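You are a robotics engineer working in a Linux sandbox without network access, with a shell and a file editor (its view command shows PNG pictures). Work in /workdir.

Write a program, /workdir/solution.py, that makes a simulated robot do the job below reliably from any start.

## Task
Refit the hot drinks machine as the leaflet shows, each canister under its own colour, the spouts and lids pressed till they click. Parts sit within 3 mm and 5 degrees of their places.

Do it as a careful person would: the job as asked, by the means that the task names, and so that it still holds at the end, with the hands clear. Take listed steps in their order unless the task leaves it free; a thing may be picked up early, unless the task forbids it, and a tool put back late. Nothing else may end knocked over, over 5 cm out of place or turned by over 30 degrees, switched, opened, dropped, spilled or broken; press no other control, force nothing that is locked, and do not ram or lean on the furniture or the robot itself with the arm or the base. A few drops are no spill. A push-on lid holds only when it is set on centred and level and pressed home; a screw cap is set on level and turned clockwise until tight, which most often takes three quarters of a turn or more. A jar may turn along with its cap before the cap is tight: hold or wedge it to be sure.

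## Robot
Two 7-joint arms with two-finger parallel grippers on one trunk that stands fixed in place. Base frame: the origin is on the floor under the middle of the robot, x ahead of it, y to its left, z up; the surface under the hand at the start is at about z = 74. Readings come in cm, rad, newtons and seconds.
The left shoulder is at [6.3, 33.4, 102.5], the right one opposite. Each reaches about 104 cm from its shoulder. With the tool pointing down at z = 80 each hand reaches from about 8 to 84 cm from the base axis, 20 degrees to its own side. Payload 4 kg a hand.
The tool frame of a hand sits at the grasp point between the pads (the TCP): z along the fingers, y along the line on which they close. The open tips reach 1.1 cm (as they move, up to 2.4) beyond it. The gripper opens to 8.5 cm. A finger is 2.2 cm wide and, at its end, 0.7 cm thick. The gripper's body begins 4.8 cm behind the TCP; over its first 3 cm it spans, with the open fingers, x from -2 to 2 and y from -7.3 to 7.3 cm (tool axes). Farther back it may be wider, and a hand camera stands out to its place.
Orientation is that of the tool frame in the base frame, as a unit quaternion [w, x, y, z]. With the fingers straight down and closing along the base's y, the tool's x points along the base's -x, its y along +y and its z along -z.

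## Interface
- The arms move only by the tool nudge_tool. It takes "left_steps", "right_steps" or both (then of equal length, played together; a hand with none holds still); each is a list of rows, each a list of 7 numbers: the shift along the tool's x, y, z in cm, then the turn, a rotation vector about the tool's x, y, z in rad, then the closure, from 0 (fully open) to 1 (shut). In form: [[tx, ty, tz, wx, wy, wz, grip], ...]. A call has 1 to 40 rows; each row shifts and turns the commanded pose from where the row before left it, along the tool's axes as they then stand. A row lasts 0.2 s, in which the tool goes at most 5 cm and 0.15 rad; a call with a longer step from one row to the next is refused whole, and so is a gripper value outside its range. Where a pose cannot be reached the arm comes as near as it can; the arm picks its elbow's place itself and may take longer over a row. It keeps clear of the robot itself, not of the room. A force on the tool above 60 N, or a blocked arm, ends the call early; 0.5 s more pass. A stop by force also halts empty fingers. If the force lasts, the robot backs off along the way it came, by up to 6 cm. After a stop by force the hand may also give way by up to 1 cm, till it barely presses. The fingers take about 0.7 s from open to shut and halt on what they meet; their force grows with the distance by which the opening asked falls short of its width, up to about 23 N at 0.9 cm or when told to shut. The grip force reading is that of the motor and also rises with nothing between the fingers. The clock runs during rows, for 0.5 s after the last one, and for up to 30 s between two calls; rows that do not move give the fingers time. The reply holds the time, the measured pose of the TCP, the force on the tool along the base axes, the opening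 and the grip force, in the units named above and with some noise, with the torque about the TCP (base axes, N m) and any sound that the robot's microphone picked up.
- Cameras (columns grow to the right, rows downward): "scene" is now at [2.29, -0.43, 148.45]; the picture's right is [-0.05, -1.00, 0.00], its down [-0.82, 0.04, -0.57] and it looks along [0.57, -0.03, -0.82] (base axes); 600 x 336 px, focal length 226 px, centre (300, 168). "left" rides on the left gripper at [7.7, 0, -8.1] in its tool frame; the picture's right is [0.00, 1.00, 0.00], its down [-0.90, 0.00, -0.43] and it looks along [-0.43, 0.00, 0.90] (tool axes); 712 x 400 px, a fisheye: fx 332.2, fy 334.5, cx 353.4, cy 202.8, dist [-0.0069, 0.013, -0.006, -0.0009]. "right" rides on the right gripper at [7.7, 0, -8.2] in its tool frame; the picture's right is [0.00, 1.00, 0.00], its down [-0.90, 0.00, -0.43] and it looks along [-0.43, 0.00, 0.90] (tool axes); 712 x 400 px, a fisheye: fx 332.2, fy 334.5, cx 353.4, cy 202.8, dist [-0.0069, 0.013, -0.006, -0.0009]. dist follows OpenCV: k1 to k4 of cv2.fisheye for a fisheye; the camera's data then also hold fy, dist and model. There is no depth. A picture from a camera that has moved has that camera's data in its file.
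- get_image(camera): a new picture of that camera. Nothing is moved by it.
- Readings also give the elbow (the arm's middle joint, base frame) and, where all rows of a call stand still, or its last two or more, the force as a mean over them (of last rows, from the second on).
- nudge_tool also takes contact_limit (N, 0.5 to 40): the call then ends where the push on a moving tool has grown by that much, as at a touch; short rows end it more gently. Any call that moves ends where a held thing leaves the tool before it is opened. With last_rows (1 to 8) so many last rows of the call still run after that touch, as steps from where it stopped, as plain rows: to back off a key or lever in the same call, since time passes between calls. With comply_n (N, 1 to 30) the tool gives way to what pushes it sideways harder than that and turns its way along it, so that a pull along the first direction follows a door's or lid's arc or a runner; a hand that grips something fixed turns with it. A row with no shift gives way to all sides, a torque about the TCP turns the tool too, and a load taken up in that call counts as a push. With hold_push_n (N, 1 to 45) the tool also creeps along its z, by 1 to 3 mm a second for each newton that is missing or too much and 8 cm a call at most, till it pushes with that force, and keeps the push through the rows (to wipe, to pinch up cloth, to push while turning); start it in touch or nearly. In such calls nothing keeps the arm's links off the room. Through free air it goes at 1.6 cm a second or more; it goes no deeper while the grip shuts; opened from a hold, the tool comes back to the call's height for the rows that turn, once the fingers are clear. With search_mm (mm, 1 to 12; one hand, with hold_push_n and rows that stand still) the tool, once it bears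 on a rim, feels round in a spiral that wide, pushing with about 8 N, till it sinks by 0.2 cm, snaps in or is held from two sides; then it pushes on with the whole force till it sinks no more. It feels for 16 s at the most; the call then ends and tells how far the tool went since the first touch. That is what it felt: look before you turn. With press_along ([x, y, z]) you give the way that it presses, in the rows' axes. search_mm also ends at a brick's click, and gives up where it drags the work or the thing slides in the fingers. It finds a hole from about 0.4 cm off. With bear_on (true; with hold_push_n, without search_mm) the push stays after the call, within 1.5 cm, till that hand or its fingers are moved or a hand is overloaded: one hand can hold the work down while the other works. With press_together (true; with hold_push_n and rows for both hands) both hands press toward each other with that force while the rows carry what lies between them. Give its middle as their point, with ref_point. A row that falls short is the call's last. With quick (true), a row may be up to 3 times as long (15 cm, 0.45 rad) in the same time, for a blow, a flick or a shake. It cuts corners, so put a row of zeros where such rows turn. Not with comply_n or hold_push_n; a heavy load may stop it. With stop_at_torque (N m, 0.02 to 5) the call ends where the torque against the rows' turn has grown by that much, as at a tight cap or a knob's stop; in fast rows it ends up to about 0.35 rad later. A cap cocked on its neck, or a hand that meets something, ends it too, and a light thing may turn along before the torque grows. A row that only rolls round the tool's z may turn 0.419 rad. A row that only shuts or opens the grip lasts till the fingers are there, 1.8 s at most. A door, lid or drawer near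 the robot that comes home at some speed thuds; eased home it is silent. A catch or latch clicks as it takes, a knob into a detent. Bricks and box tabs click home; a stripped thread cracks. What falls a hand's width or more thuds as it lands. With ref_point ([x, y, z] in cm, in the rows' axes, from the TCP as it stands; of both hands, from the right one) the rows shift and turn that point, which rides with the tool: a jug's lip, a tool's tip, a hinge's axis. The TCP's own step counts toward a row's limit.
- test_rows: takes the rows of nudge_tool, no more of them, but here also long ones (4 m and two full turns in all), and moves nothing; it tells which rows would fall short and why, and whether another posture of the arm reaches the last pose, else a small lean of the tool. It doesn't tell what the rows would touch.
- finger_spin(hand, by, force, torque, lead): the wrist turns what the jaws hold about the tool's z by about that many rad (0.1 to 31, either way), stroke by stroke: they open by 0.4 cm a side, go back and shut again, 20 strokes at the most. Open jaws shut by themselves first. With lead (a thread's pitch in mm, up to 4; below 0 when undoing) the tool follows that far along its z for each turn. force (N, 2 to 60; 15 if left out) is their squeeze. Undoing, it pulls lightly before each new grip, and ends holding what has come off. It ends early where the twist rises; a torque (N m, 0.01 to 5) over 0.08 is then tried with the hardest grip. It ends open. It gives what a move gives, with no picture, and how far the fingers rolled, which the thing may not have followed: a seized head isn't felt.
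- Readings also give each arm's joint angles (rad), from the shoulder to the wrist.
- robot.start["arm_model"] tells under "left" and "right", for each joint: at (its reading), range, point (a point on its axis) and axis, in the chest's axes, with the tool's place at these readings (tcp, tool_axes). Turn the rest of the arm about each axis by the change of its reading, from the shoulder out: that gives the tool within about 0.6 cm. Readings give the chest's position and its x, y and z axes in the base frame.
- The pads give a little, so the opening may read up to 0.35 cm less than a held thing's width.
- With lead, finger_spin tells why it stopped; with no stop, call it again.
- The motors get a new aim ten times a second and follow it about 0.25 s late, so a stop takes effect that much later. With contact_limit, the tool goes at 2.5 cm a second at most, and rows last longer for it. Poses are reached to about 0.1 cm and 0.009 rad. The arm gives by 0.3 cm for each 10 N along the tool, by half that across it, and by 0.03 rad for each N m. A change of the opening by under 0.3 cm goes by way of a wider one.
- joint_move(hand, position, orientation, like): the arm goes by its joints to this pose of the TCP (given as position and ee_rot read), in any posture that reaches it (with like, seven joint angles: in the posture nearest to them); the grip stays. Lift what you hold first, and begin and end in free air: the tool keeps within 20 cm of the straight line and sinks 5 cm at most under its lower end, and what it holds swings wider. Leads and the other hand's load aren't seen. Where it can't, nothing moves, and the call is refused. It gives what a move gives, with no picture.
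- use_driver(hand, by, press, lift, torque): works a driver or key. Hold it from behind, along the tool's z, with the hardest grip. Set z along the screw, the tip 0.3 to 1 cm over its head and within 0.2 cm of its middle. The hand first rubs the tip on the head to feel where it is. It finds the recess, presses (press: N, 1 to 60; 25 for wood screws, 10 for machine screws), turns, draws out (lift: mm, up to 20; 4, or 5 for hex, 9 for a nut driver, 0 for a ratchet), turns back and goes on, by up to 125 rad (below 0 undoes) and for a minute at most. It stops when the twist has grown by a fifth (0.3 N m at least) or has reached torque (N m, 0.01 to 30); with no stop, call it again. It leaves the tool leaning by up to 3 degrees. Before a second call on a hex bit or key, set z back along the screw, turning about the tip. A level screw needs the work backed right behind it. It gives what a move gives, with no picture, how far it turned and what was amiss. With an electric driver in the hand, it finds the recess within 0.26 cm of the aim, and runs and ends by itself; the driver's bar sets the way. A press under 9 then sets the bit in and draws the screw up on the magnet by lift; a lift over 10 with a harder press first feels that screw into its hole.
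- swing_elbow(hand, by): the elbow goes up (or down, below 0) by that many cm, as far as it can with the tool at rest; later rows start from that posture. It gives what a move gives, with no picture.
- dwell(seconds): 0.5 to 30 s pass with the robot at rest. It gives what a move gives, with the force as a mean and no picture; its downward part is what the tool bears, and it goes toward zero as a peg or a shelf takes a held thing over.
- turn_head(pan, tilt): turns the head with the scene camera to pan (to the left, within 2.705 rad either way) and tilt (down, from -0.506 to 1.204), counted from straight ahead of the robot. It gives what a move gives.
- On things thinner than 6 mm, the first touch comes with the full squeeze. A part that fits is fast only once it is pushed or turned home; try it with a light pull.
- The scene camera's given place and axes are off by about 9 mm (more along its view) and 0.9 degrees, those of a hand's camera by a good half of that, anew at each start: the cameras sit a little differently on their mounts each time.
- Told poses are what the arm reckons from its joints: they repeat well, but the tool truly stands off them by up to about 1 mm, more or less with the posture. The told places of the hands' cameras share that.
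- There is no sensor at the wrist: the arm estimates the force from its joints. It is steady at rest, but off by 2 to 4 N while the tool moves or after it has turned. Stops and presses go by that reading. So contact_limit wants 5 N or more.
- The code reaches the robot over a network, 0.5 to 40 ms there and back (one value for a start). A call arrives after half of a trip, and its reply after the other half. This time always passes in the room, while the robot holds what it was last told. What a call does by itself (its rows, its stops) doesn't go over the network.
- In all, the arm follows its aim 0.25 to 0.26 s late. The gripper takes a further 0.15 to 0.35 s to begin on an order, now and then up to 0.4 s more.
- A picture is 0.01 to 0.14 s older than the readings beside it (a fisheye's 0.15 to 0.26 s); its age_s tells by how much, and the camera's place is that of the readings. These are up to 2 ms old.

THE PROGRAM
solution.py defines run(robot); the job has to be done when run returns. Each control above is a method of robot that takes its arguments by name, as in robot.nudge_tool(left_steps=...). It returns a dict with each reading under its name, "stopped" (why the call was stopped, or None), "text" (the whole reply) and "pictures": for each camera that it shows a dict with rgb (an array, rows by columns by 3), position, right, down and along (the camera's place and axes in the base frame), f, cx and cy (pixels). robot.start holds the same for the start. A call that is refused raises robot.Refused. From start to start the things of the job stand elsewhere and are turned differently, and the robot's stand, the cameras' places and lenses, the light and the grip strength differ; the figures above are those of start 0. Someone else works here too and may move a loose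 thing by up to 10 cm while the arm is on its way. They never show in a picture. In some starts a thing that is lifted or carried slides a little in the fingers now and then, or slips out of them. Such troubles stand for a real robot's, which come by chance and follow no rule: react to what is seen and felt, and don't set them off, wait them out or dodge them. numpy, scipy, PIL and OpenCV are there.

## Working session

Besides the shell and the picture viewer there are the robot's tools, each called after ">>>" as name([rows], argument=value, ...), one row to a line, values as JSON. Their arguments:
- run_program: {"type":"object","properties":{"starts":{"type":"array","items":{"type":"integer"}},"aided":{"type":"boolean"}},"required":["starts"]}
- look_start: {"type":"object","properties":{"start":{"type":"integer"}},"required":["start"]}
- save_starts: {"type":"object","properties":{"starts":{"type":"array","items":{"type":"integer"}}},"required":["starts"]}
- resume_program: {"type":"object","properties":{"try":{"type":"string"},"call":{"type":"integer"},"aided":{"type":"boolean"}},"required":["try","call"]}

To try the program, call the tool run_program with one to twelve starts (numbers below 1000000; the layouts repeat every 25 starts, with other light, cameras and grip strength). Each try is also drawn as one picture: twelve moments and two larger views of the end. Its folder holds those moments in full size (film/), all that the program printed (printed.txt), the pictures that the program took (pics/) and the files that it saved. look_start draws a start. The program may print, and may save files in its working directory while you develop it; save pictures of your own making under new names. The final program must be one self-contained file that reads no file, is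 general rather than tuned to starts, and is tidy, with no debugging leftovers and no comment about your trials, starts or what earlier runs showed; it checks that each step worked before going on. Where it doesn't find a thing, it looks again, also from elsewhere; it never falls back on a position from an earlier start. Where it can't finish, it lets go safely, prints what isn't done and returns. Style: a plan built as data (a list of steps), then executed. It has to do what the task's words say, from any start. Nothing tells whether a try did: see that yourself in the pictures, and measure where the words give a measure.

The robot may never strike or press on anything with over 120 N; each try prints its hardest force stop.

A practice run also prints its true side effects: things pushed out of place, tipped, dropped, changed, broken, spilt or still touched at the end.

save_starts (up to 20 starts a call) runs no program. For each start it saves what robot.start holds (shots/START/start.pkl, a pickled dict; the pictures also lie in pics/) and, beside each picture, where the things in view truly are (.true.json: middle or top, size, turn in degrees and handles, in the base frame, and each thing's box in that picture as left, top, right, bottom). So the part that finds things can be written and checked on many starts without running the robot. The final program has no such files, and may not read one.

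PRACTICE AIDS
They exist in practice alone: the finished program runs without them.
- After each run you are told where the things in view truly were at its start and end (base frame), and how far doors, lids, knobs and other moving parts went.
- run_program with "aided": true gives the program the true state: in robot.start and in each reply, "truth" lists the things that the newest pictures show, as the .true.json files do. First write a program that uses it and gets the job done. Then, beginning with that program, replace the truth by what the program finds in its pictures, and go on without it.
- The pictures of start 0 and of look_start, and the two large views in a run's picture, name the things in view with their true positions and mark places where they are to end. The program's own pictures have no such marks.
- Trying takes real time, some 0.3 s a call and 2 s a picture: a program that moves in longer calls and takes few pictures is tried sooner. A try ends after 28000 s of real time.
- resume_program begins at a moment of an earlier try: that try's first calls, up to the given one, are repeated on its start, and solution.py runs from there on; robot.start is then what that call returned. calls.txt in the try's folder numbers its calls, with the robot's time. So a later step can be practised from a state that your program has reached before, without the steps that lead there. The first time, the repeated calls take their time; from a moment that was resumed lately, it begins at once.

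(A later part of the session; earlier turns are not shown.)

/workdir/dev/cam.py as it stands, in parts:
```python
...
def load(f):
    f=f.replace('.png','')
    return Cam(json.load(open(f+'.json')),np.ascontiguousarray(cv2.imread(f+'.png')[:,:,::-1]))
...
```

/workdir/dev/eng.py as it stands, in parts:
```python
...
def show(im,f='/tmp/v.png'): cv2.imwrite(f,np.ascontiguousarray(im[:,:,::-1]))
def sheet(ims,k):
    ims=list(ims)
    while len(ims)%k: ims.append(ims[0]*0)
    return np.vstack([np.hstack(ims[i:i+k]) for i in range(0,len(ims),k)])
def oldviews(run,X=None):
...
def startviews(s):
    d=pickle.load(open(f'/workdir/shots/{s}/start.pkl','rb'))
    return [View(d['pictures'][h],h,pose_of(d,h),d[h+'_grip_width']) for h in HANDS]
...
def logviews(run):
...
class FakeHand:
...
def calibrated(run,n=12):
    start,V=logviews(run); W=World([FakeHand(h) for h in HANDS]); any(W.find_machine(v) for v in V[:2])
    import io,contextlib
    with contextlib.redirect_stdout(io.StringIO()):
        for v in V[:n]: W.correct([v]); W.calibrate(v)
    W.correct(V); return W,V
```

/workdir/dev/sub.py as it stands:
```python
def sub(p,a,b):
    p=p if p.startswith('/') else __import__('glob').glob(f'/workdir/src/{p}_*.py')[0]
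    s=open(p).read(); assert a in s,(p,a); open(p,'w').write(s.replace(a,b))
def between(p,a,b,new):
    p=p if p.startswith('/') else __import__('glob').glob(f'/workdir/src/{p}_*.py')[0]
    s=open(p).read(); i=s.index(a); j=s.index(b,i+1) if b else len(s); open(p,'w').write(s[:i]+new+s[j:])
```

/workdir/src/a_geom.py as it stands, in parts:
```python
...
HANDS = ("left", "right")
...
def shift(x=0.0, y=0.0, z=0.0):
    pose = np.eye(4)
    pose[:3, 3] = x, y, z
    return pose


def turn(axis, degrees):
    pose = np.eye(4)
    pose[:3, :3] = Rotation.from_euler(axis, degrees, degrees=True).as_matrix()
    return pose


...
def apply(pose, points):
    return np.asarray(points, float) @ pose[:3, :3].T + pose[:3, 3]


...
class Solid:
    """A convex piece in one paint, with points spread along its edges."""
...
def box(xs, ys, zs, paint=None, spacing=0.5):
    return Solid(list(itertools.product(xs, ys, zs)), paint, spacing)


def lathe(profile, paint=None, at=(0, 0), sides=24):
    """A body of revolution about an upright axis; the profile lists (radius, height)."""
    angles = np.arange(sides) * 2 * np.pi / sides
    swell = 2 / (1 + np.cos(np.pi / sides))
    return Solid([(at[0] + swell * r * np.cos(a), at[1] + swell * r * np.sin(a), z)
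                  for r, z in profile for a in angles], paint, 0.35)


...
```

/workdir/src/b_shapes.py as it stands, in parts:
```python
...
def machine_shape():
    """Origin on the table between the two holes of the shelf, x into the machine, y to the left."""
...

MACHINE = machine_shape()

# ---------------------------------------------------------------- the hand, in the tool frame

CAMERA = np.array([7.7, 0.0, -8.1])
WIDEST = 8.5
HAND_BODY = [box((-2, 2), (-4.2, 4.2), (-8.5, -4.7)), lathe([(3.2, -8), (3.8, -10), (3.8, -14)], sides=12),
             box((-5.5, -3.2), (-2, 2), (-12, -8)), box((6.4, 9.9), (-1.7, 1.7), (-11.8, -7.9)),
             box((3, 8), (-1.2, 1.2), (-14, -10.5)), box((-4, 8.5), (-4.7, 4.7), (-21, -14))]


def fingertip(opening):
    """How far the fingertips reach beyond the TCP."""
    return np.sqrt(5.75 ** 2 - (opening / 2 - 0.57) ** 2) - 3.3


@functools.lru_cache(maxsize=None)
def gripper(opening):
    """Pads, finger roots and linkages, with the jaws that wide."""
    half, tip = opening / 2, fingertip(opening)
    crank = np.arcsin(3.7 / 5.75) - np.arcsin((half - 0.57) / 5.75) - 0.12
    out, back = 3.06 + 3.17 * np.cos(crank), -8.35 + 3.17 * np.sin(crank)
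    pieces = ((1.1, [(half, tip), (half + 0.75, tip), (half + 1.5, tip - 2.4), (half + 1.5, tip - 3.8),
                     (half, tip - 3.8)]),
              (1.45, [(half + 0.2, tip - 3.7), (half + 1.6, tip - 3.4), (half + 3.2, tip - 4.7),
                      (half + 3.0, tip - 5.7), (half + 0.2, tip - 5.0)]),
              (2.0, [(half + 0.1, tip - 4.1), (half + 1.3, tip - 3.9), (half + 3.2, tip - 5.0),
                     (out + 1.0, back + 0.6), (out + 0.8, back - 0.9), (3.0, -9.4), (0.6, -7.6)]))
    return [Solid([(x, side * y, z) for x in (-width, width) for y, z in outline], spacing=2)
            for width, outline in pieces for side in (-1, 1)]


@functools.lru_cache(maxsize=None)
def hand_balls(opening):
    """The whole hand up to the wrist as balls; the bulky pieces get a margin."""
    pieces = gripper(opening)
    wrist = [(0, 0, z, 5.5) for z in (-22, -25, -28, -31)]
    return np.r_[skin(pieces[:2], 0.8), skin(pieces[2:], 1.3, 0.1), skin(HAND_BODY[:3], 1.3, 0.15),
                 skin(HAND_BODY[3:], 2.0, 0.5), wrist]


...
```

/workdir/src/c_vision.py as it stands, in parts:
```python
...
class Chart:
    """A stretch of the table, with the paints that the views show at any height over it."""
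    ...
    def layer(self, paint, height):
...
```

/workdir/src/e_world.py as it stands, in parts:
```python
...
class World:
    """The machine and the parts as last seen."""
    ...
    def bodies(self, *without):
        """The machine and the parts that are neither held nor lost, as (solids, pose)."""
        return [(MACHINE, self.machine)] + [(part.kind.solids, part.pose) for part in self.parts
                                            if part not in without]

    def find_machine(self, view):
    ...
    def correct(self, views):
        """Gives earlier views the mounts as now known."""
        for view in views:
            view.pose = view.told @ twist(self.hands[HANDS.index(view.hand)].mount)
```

```bash
cd /workdir/dev && export OMP_NUM_THREADS=1 && python3 -c "
from eng import *
start,V=logviews('011_start2')
show(sheet([v.rgb for v in V[:12]],3))
for t in V[3].truth: print(t)
"
```

```text
{'name': 'mixing funnel', 'centre': [45.8, 0.8, 76.2], 'size': [5.7, 5.5, 4.4], 'yaw': 16.0, 'tilt': 0, 'foot_top_z': [74.0, 78.4]}
{'name': 'steam trap', 'centre': [36.7, -3.8, 74.9], 'size': [5.8, 5.6, 1.8], 'yaw': -94.0, 'tilt': 0, 'foot_top_z': [74.0, 75.8]}
{'name': 'tea canister', 'centre': [61.4, 30.8, 79.2], 'size': [5.6, 12.7, 10.5], 'yaw': 80.0, 'tilt': 0, 'foot_top_z': [74.0, 84.5]}
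{'name': 'powder chute', 'centre': [27.9, 25.2, 76.2], 'size': [3.4, 5.7, 4.4], 'yaw': -163.0, 'tilt': 0, 'foot_top_z': [74.0, 78.4]}
{'name': 'mixing funnel', 'centre': [57.9, -22.3, 76.2], 'size': [5.7, 5.5, 4.4], 'yaw': -69.0, 'tilt': 0, 'foot_top_z': [74.0, 78.4]}
{'name': 'steam trap', 'centre': [38.7, -16.5, 74.9], 'size': [5.8, 5.6, 1.8], 'yaw': -77.0, 'tilt': 0, 'foot_top_z': [74.0, 75.8]}
{'name': 'coffee canister', 'centre': [63.7, 41.5, 79.2], 'size': [5.6, 12.7, 10.5], 'yaw': -98.0, 'tilt': 0, 'foot_top_z': [74.0, 84.5]}
{'name': 'powder chute', 'centre': [43.5, 47.5, 76.2], 'size': [3.4, 5.7, 4.4], 'yaw': 91.0, 'tilt': 0, 'foot_top_z': [74.0, 78.4]}
{'name': 'drip tray', 'centre': [27.7, -8.5, 75.3], 'size': [16.0, 8.0, 2.6], 'yaw': -87.0, 'tilt': 0, 'foot_top_z': [74.0, 76.6]}
{'name': 'drip grille', 'centre': [28.5, 10.6, 75.0], 'size': [15.2, 7.2, 2.0], 'yaw': -97.0, 'tilt': 0, 'foot_top_z': [74.0, 76.0]}
{'name': 'whipper spout', 'centre': [60.5, -2.4, 76.3], 'size': [3.2, 3.2, 4.6], 'yaw': -98.0, 'tilt': 0, 'foot_top_z': [74.0, 78.6]}
{'name': 'canister lid', 'centre': [38.5, 34.3, 75.2], 'size': [5.8, 10.2, 2.5], 'yaw': -96.0, 'tilt': 0, 'foot_top_z': [74.0, 76.5]}
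{'name': 'whipper spout', 'centre': [60.9, -9.4, 76.3], 'size': [3.2, 3.2, 4.6], 'yaw': -176.0, 'tilt': 0, 'foot_top_z': [74.0, 78.6]}
{'name': 'canister lid', 'centre': [28.8, 45.1, 75.2], 'size': [5.8, 10.2, 2.5], 'yaw': 20.0, 'tilt': 0, 'foot_top_z': [74.0, 76.5]}
{'name': 'snack box left front ear', 'centre': [28.1, -61.5, 74.1], 'handles': [[28.5, -59.1, 74.1]], 'moves': 'turns', 'axis': [1.0, 0.0, 0.0], 'pivot': [27.9, -64.5, 74.1], 'now': -0.0, 'shut_open': [90.0, 0.0]}
{'name': 'snack box front wall', 'centre': [28.0, -75.0, 74.1], 'moves': 'turns', 'axis': [0.0, 1.0, 0.0], 'pivot': [31.4, -75.0, 74.1], 'now': 0.0, 'shut_open': [90.0, 0.0]}
```

View /tmp/v.png

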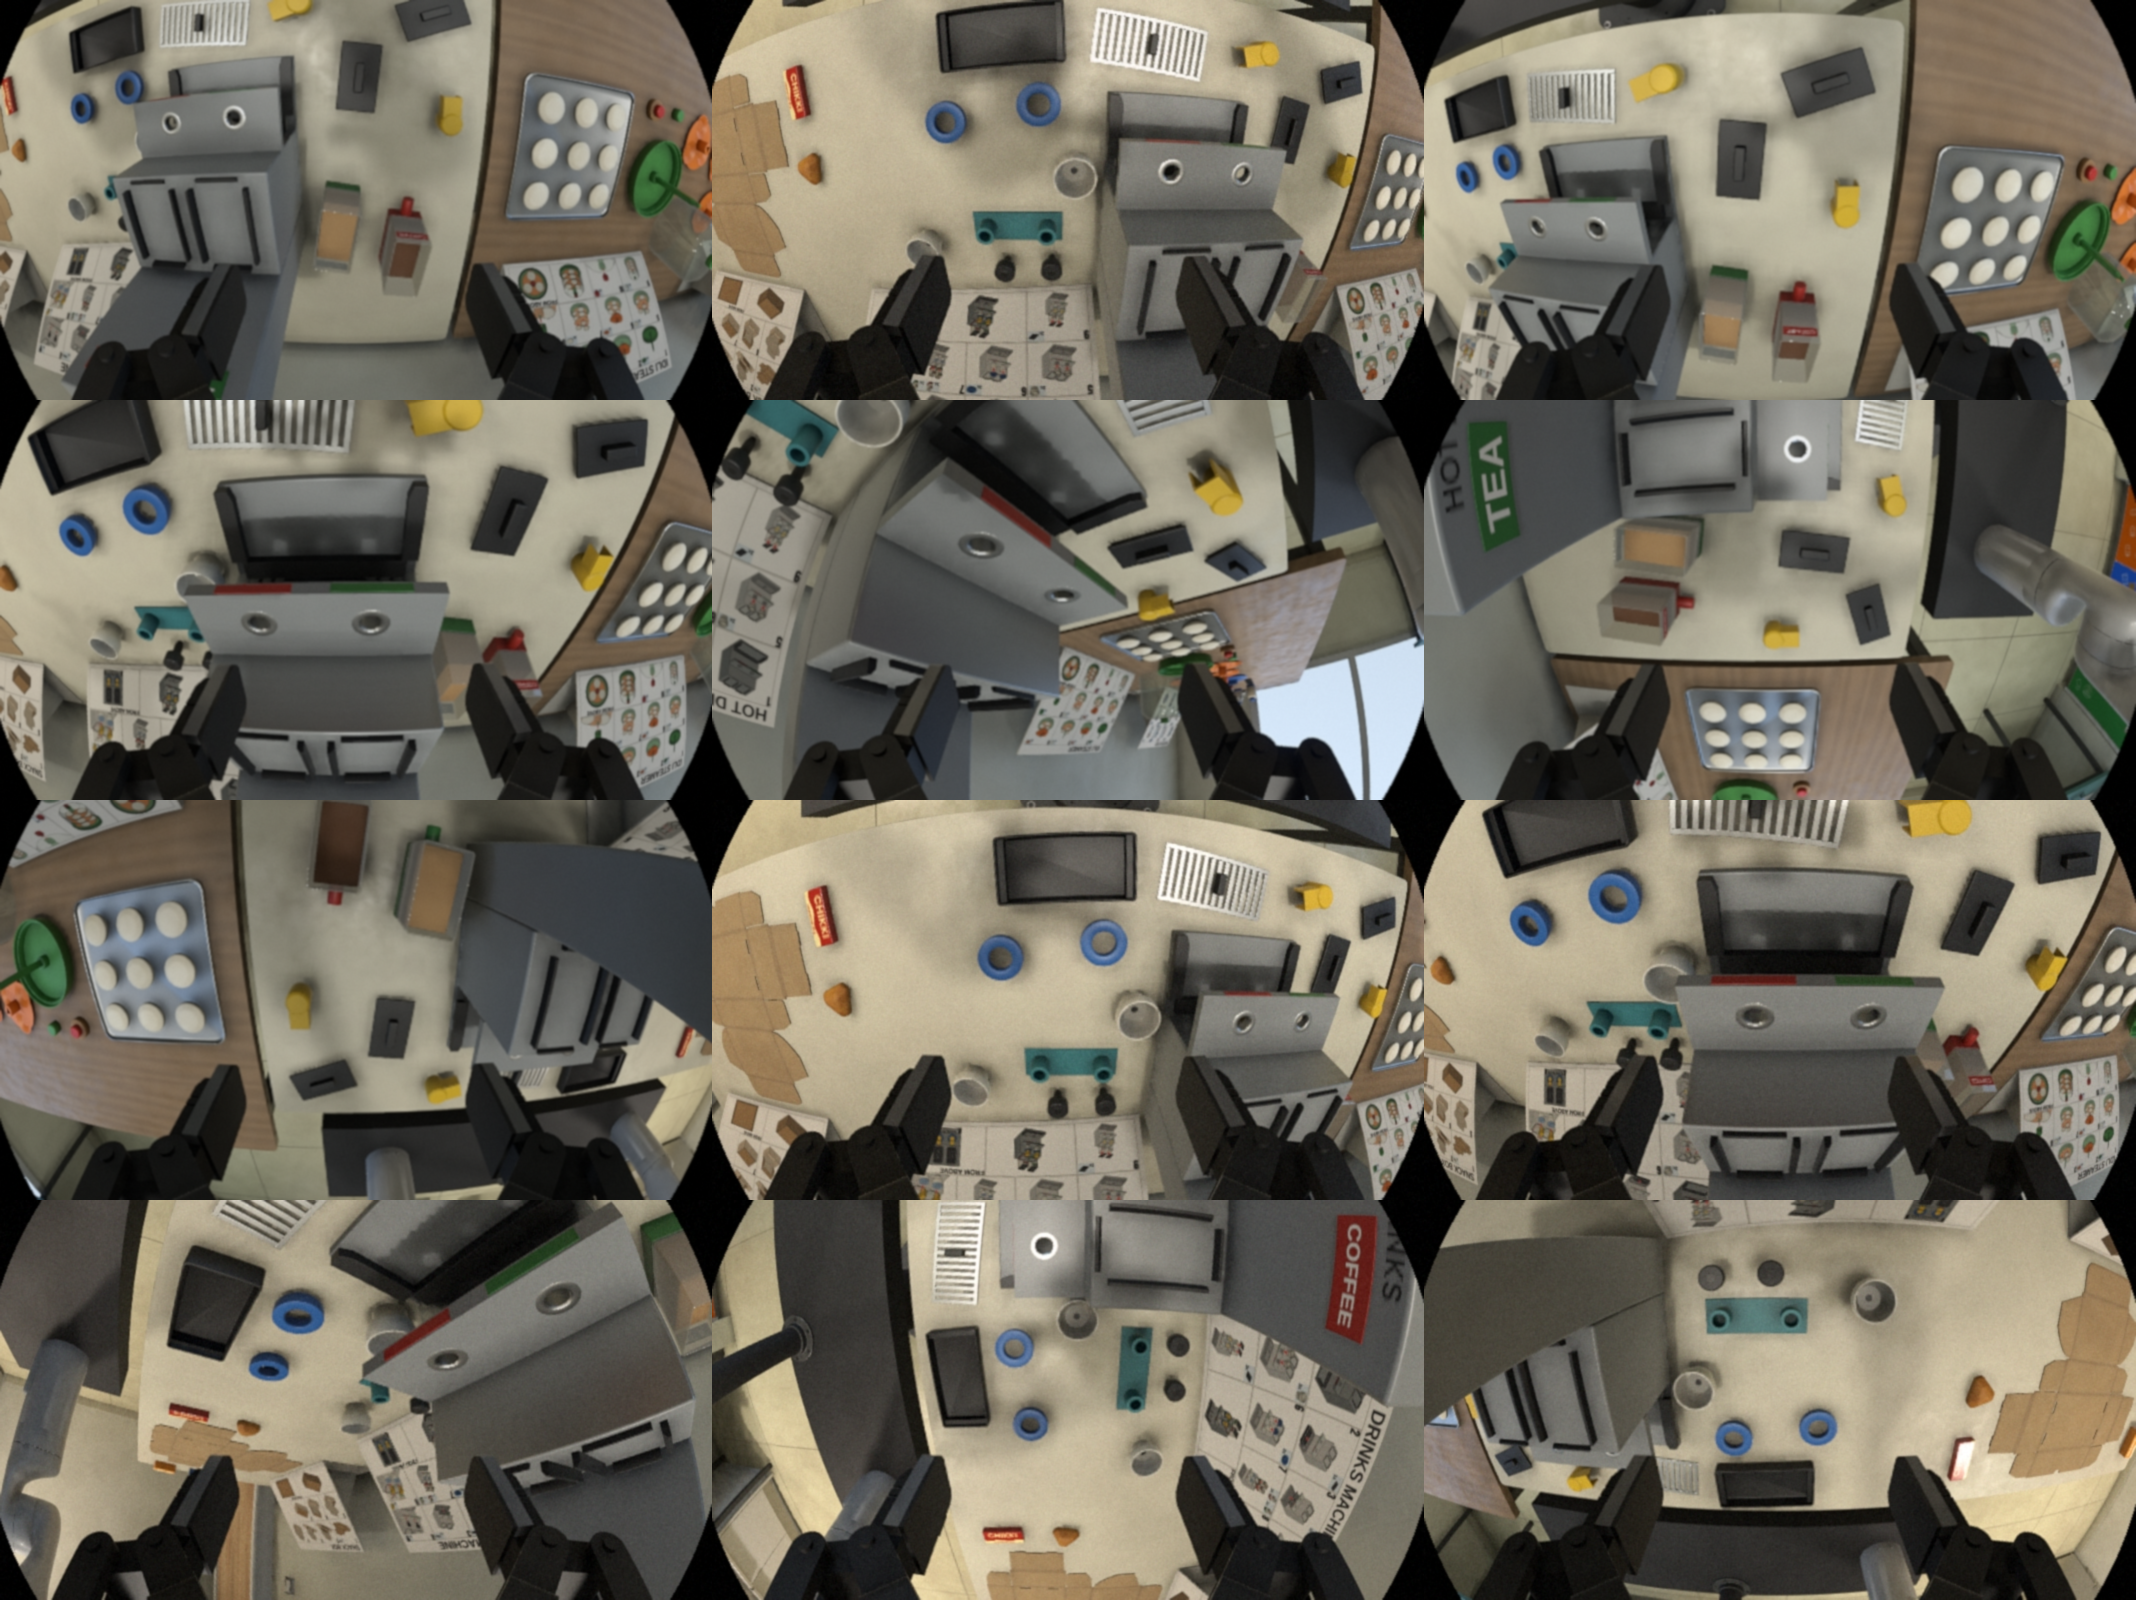

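```bash
cd /workdir/dev && export OMP_NUM_THREADS=1 && cat > /tmp/t.py <<'E'
from eng import *
import json,glob
for s in range(25):
    T={}
    for f in glob.glob(f'/workdir/shots/{s}/pics/*.true.json'):
        for t in json.load(open(f))['things']:
            if t['name'] in('whipper spout','spout holder'): T[tuple(t['centre'])]=t
    print(s,[(t['name'][:5],t['centre'],t['yaw'],t['tilt'],t['foot_top_z']) for t in T.values() if t['tilt'] or (t['foot_top_z'][0]>74.1) or (s in(4,5,9,13,14))])
E
python3 /tmp/t.py 2>&1 | grep -v '\[\]' || true; cp /tmp/t.py t.py; python3 t.py | grep -v '\[\]'
cat > prep.py <<'E'
from eng import *
import sys
for r in sys.argv[1:]:
    W,V=calibrated(r); pickle.dump((W.machine,[h.mount for h in W.hands]),open(f'/workdir/dev/cal_{r}.pkl','wb'))
E
cat >> eng.py <<'E'
RUNS=['011_start%d'%s for s in (2,4,5,7,8,9,17,18,20,22)]+['010_start1']
def surveyed(run):
    start,V=logviews(run); W=World([FakeHand(h) for h in HANDS]); W.machine,m=pickle.load(open(f'/workdir/dev/cal_{run}.pkl','rb'))
    for h,x in zip(W.hands,m): h.mount=x
    W.correct(V); return W,V
def truths(V):
    T={}
    for v in V:
        for t in v.truth or []:
            if 'size' in t: T[(t['name'],tuple(t['centre']))]=t
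    return list(T.values())
E
time python3 prep.py 011_start{2,4,5,7,8} & python3 prep.py 011_start{9,17,18,20,22} 010_start1; wait
```

```text
Traceback (most recent call last):
  File "/tmp/t.py", line 1, in <module>
    from eng import *
ModuleNotFoundError: No module named 'eng'
4 [('whipp', [75.0, -11.5, 76.8], 25.0, 4, [74.4, 79.3]), ('whipp', [56.2, -9.3, 76.3], -32.0, 0, [74.0, 78.6])]
5 [('whipp', [56.4, -15.9, 76.3], -58.0, 0, [74.0, 78.6]), ('whipp', [65.0, -27.0, 76.9], -90.0, 0, [74.6, 79.2]), ('spout', [65.0, -22.5, 75.7], -90.0, 0, [74.0, 77.4])]
8 [('whipp', [74.5, -27.1, 75.6], -71.0, 90, [73.3, 77.8])]
9 [('whipp', [74.1, -22.2, 76.3], -89.0, 0, [74.0, 78.6]), ('whipp', [68.6, -30.4, 76.7], -124.0, 0, [74.4, 79.0])]
13 [('whipp', [70.6, -8.9, 76.9], -96.0, 0, [74.6, 79.2]), ('whipp', [39.7, -12.4, 76.3], 17.0, 0, [74.0, 78.6])]
14 [('whipp', [72.4, -31.8, 76.3], 41.0, 0, [74.0, 78.6]), ('whipp', [72.9, -20.0, 76.7], 21.0, 0, [74.4, 79.0])]
17 [('whipp', [63.1, -11.1, 75.6], -175.0, 90, [73.3, 77.8])]
18 [('whipp', [79.3, 8.2, 76.3], 141.0, 180, [74.0, 78.6])]
22 [('whipp', [75.5, 1.0, 75.6], -2.0, 90, [73.5, 77.7])]
real	0m14.054s
user	0m13.788s
sys	0m0.172s
```

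```bash
cd /workdir/dev && ls cal_* && tail -14 eng.py
```

```text
cal_010_start1.pkl
cal_011_start17.pkl
cal_011_start18.pkl
cal_011_start2.pkl
cal_011_start20.pkl
cal_011_start22.pkl
cal_011_start4.pkl
cal_011_start5.pkl
cal_011_start7.pkl
cal_011_start8.pkl
cal_011_start9.pkl
    with contextlib.redirect_stdout(io.StringIO()):
        for v in V[:n]: W.correct([v]); W.calibrate(v)
    W.correct(V); return W,V
RUNS=['011_start%d'%s for s in (2,4,5,7,8,9,17,18,20,22)]+['010_start1']
def surveyed(run):
    start,V=logviews(run); W=World([FakeHand(h) for h in HANDS]); W.machine,m=pickle.load(open(f'/workdir/dev/cal_{run}.pkl','rb'))
    for h,x in zip(W.hands,m): h.mount=x
    W.correct(V); return W,V
def truths(V):
    T={}
    for v in V:
        for t in v.truth or []:
            if 'size' in t: T[(t['name'],tuple(t['centre']))]=t
    return list(T.values())
```

```bash
cd /workdir/dev && export OMP_NUM_THREADS=1 && cat > e1.py <<'E'
from sub import *
sub('b','''MACHINE = machine_shape()
''','''MACHINE = machine_shape()


@dataclass(eq=False)
class Kind:
    """A sort of part. Its frame has the origin under its foot and the machine's axes when it is fitted."""

    name: str
    solids: list
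    paints: tuple  # those by which it is found
    folds: int  # how many turns about z leave it the same; 0 for a round part
    grips: tuple = ()  # (point between the pads, heading of the hand, width)
    rests: tuple = (np.eye(4),)  # how it may lie on the table


def tray_shape():
    walls = [box((-3.93, 3.93), (side * 7.1, side * 7.9), (0, 1.9), "black") for side in (-1, 1)]
    walls += [box((-3.93, 3.93), (side * 7.62, side * 7.9), (0, 2.55), "black") for side in (-1, 1)]
    walls += [box((side * 3.65, side * 3.93), (-7.9, 7.9), (0, 2.55), "black") for side in (-1, 1)]
    return [box((-3.93, 3.93), (-7.9, 7.9), (0, 0.3), "black"), *walls]


def canister_shape(colour):
    ring = np.arange(16) * np.pi / 8
    outlet = [(x, 0.88 * np.cos(a), 1.57 + 0.88 * np.sin(a)) for x in (-4.91, -7.61) for a in ring]
    return [box((-4.91, 4.91), (-2.71, 2.71), (0, 2.38), colour), Solid(outlet, colour, 0.35),
            box((-4.91, 4.91), (-2.71, 2.71), (2.38, 10.48), "steel")]


TRAY = Kind("drip tray", tray_shape(), ("black",), 2)
GRILLE = Kind("grille", [box((-3.52, 3.52), (-7.46, 7.46), (0, 0.45), "steel"),
                         box((-1.33, 1.33), (-0.45, 0.45), (0.45, 1.9), "black", 0.3)], ("steel", "black"), 2)
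SPOUT = Kind("spout", [lathe([(1.57, 2.83), (1.57, 4.55)], "black"),
                       lathe([(0.43, 0), (0.72, 0.82), (0.72, 2.83)], "black", sides=12)], ("black",), 0,
             rests=(np.eye(4), shift(-3.2, 0, 1.6) @ turn("y", 90), shift(0, 0, 4.6) @ turn("y", 180)))
FUNNEL = Kind("funnel", [lathe([(2.0, 0), (2.0, 1.09)], "steel"), lathe([(2.56, 4.36), (2.56, 4.46)], "shade"),
                         lathe([(2.2, 1.09), (2.73, 2.88), (2.78, 4.41)], "steel")], ("shade",), 0)
TRAP = Kind("steam trap", [lathe([(2.82, 0.6), (2.82, 1.74)], "blue"), lathe([(2.42, 0), (2.42, 0.6)], "blue"),
                           lathe([(1.45, 1.7), (1.45, 1.76)])], ("blue",), 0)
TEA = Kind("tea canister", canister_shape("green"), ("green",), 1)
COFFEE = Kind("coffee canister", canister_shape("red"), ("red",), 1)
CHUTE = Kind("chute", [lathe([(1.3, 0), (1.66, 0.96), (1.66, 4.15)], "yellow"),
                       box((0, 3.97), (-1.36, 1.36), (1.9, 4.13), "yellow")], ("yellow",), 1)
LID = Kind("lid", [box((-5.06, 5.06), (-2.88, 2.88), (0.86, 1.02), "black"), box((-4.56, 4.56), (-2.38, 2.38), (0, 0.86), "black"),
                   box((-2, 2), (-0.7, 0.7), (1.02, 2.5), "black")], ("black",), 2)
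HOLDER = Kind("spout holder", [box((-2.31, 2.31), (-6.75, 6.75), (0, 0.26), "teal"),
                               *(lathe([(1.33, 0.26), (1.33, 3.28)], "teal", (0, y)) for y in (-4.5, 4.5))], ("teal",), 2)
''')
E
python3 e1.py; cat > ch.py <<'E'
from eng import *
import time
ims=[]
for r in sys.argv[1:]:
    W,V=surveyed(r); m=W.machine[:3,3]; t=time.time()
    C=Chart(V,(m[0]-27,m[0]+34),(m[1]-52,m[1]+46),W.table,W.bodies())
    row=[]
    for paints,h in ((('black','blue','yellow'),1.0),(('steel','steel','steel'),0.0),(('steel','steel','steel'),4.0),(('red','green','teal'),1.0),(('powder','powder','powder'),6.0)):
        row.append(np.dstack([C.layer(p,h) for p in paints])[::-1,::-1])
    ims.append(np.hstack(row)); print(r,time.time()-t)
show(cv2.resize((np.vstack(ims)*255).astype(np.uint8),None,fx=1.6,fy=1.6))
E
python3 ch.py 011_start{2,4,5,7,8,9}
```

```text
011_start2 1.249405860900879
011_start4 1.4325435161590576
011_start5 1.1373412609100342
011_start7 0.9574213027954102
011_start8 1.0551483631134033
011_start9 1.117558240890503
```

View /tmp/v.png

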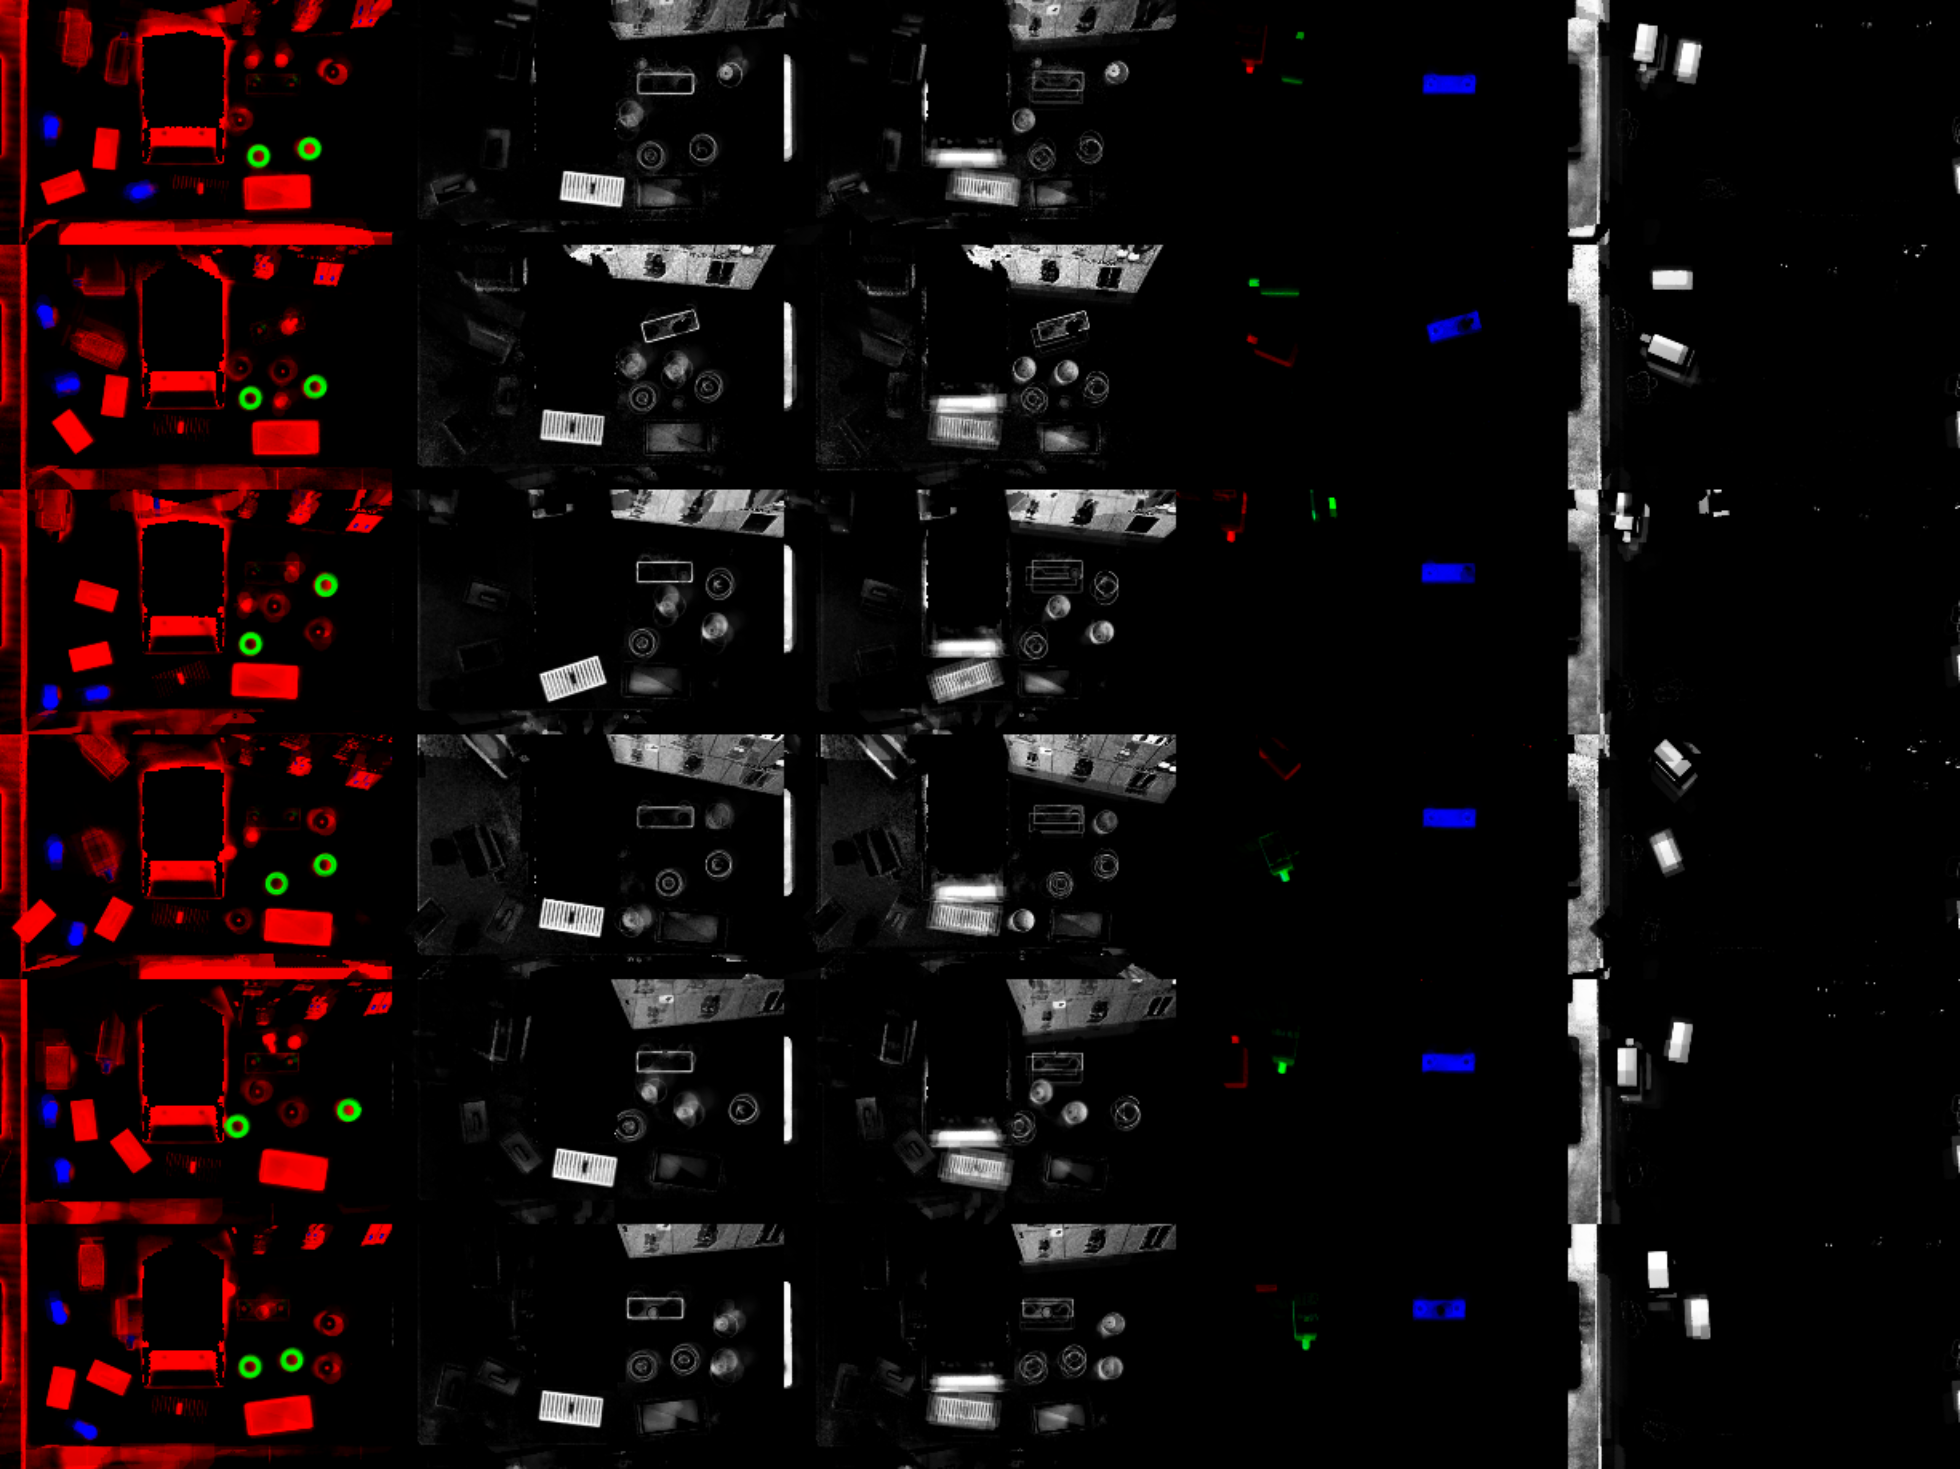

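```bash
cd /workdir/dev && export OMP_NUM_THREADS=1 && cat >> eng.py <<'E'
KINDOF={'drip tray':TRAY,'drip grille':GRILLE,'whipper spout':SPOUT,'mixing funnel':FUNNEL,'steam trap':TRAP,'tea canister':TEA,'coffee canister':COFFEE,'powder chute':CHUTE,'canister lid':LID,'spout holder':HOLDER}
def truepose(t):
    k=KINDOF[t['name']]; c=t['centre']; P=shift(c[0],c[1],t['foot_top_z'][0])@turn('z',t['yaw']+90)
    if k in (TEA,COFFEE): P=P@shift(1.35)
    if k is CHUTE: P=P@shift(-1.2)
    if k is SPOUT and t['tilt']>45: P=shift(*c)@turn('z',t['yaw'])@turn('x' if t['tilt']<135 else 'y',t['tilt'])@shift(0,0,-2.3)
    return k,P
def shottruth(s):
    T={}
    for f in glob.glob(f'/workdir/shots/{s}/pics/*.true.json'):
        for t in json.load(open(f))['things']:
            if t['name'] in KINDOF: T[tuple(t['centre'])]=t
    return list(T.values())
E
cat > t.py <<'E'
from eng import *
M={}
for s in range(25):
    W=World([FakeHand(h) for h in HANDS]); any(W.find_machine(v) for v in startviews(s)); m=W.machine[:3,3]
    m=np.array([round((m[0]-1.72)/5)*5+1.72,round(m[1]/5)*5,74]); M[s]=m
pickle.dump(M,open('machines.pkl','wb'))
ims=[]
for s in range(25):
    im=np.full((330,390,3),255,np.uint8); px=lambda p:np.int32(np.c_[195-(p[:,1]-M[s][1]+4)*3.9,330-(p[:,0]-M[s][0]+40)*3.9])
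    for k,P in [(None,shift(*M[s]))]+[truepose(t) for t in shottruth(s)]:
        for so in (k.solids if k else MACHINE):
            col={'black':(0,0,0),'case':(170,170,170),'steel':(130,130,160),'blue':(0,0,255),'yellow':(220,200,0),'red':(255,0,0),'green':(0,160,0),'teal':(0,170,170)}.get(so.paint,(200,200,200))
            cv2.polylines(im,[cv2.convexHull(px(apply(P,so.corners)))],True,col,1)
    for y in(-33.4,33.4): cv2.circle(im,tuple(int(v) for v in px(np.array([[6.3,y,0]]))[0]),4,(255,0,255),-1)
    cv2.putText(im,f'{s} {M[s][0]:.0f} {M[s][1]:.0f}',(5,20),0,.6,(0,0,0),2); im[0]=0; im[:,0]=0; ims.append(im)
show(sheet(ims,5))
E
python3 t.py
```

```text
(no output)
```

View /tmp/v.png

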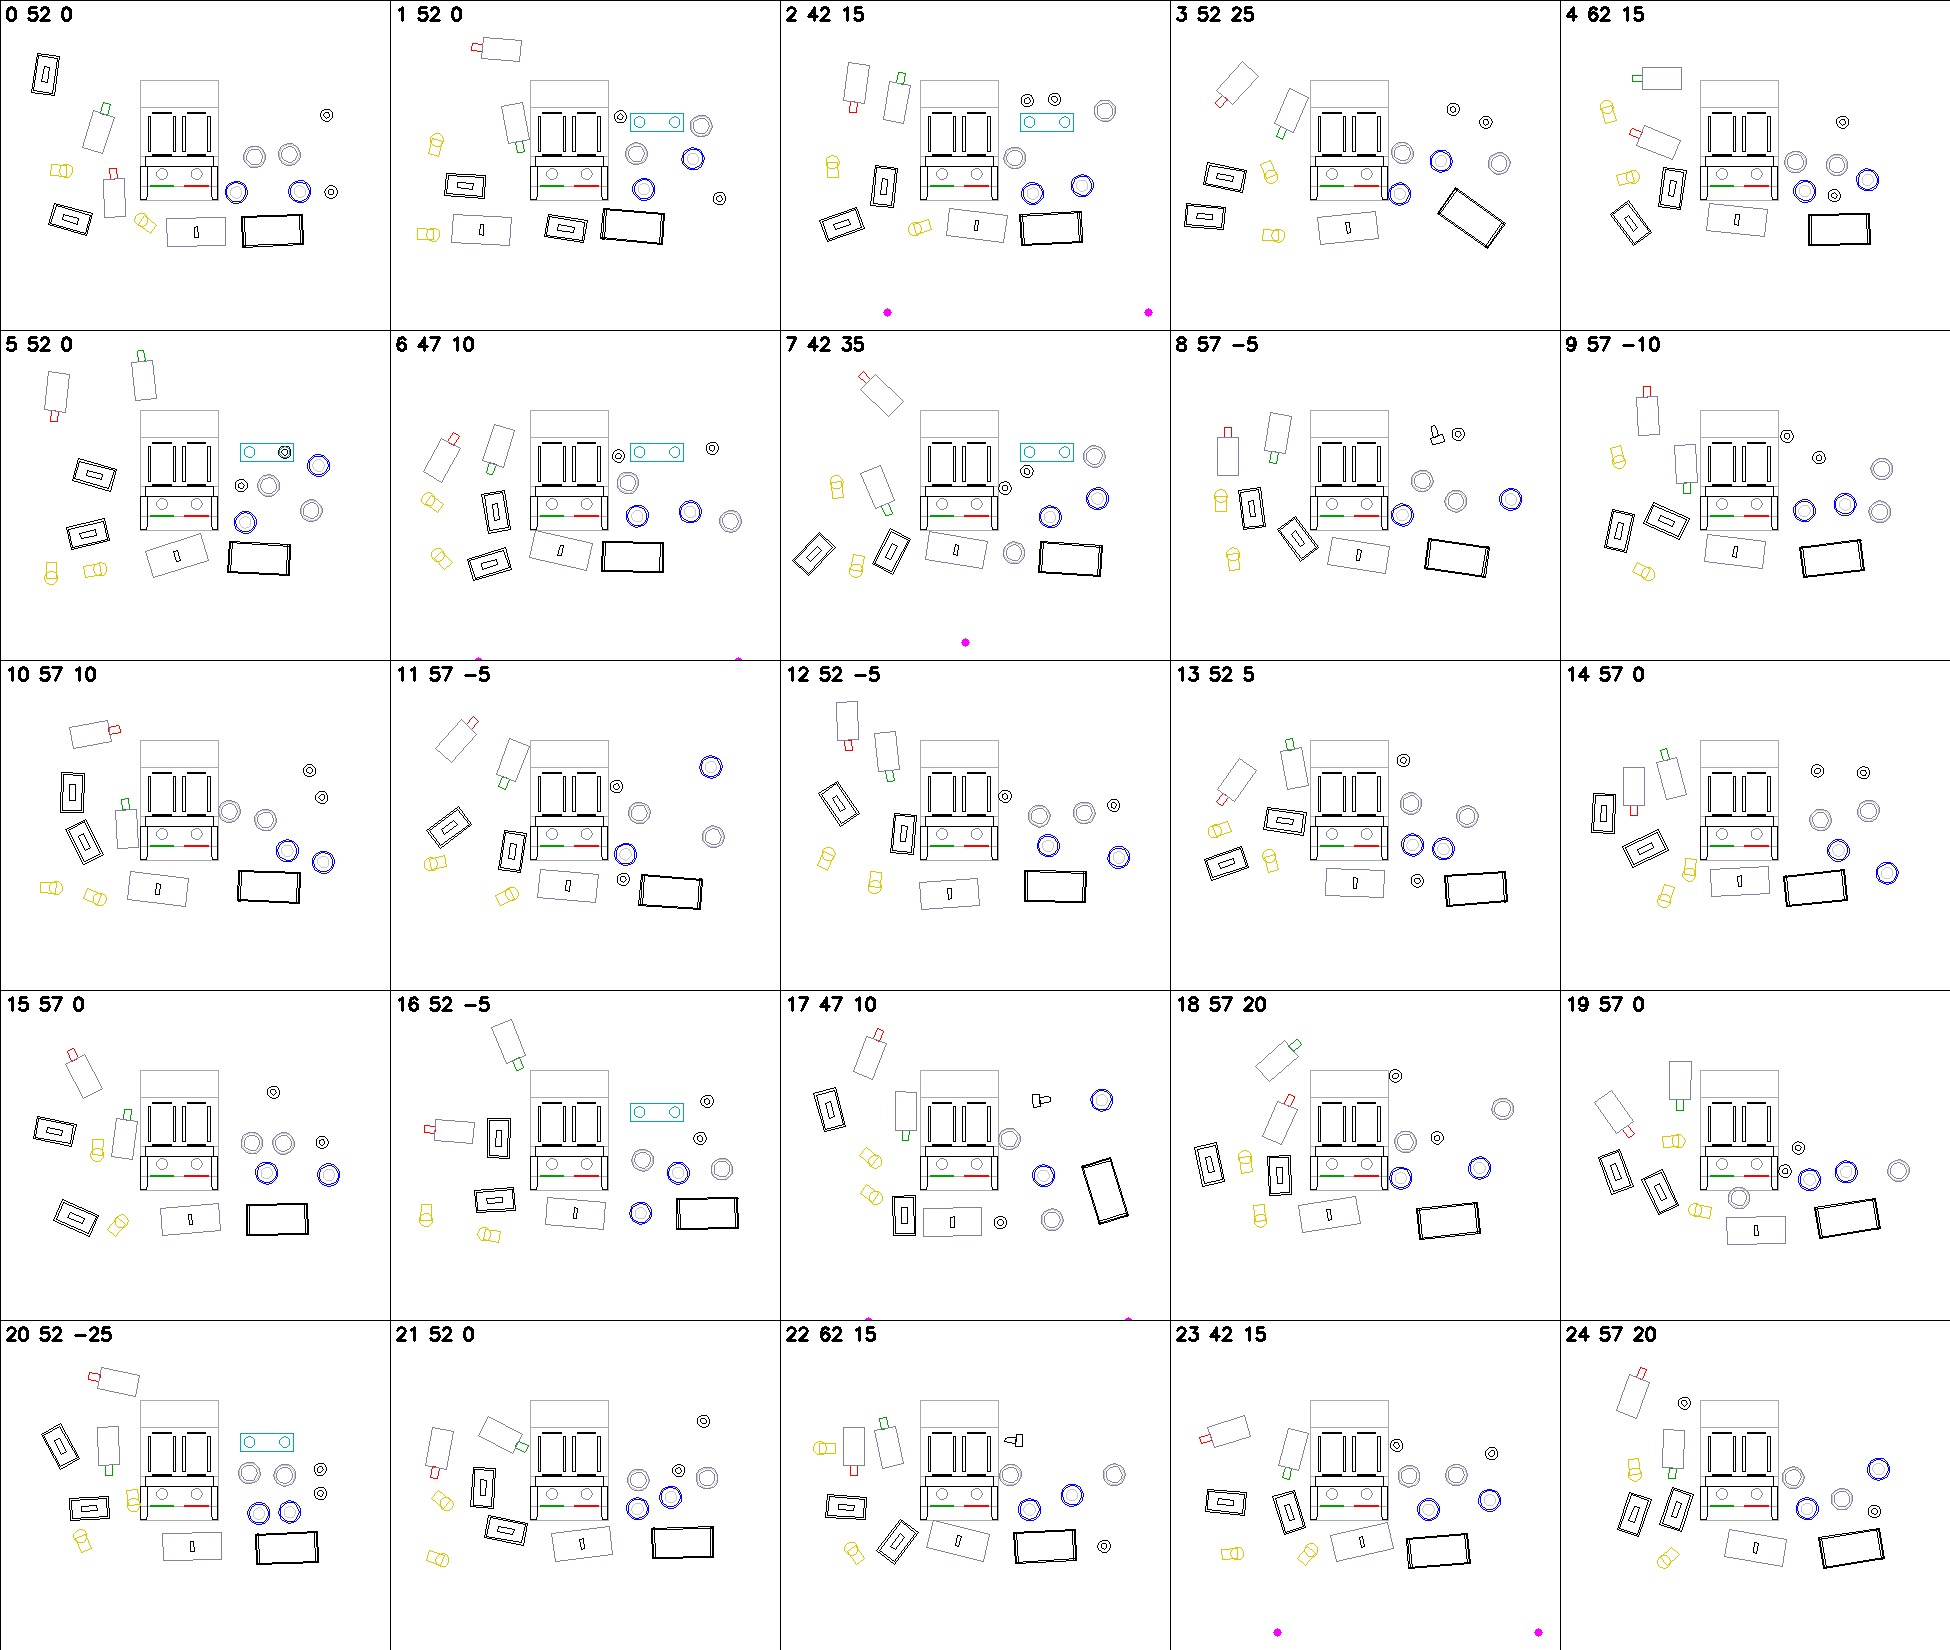

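```bash
cd /workdir/dev && export OMP_NUM_THREADS=1 && cat > t.py <<'E'
from eng import *
V=[v for v in oldviews('006_start0') if v.name=='can']
ims=[cv2.resize(v.rgb[::-1,::-1],None,fx=1.3,fy=1.3,interpolation=cv2.INTER_CUBIC) for v in V][:4]
print(len(V))
show((255*(sheet(ims,2)/255.)**0.8).astype(np.uint8))
E
python3 t.py
```

```text
4
```

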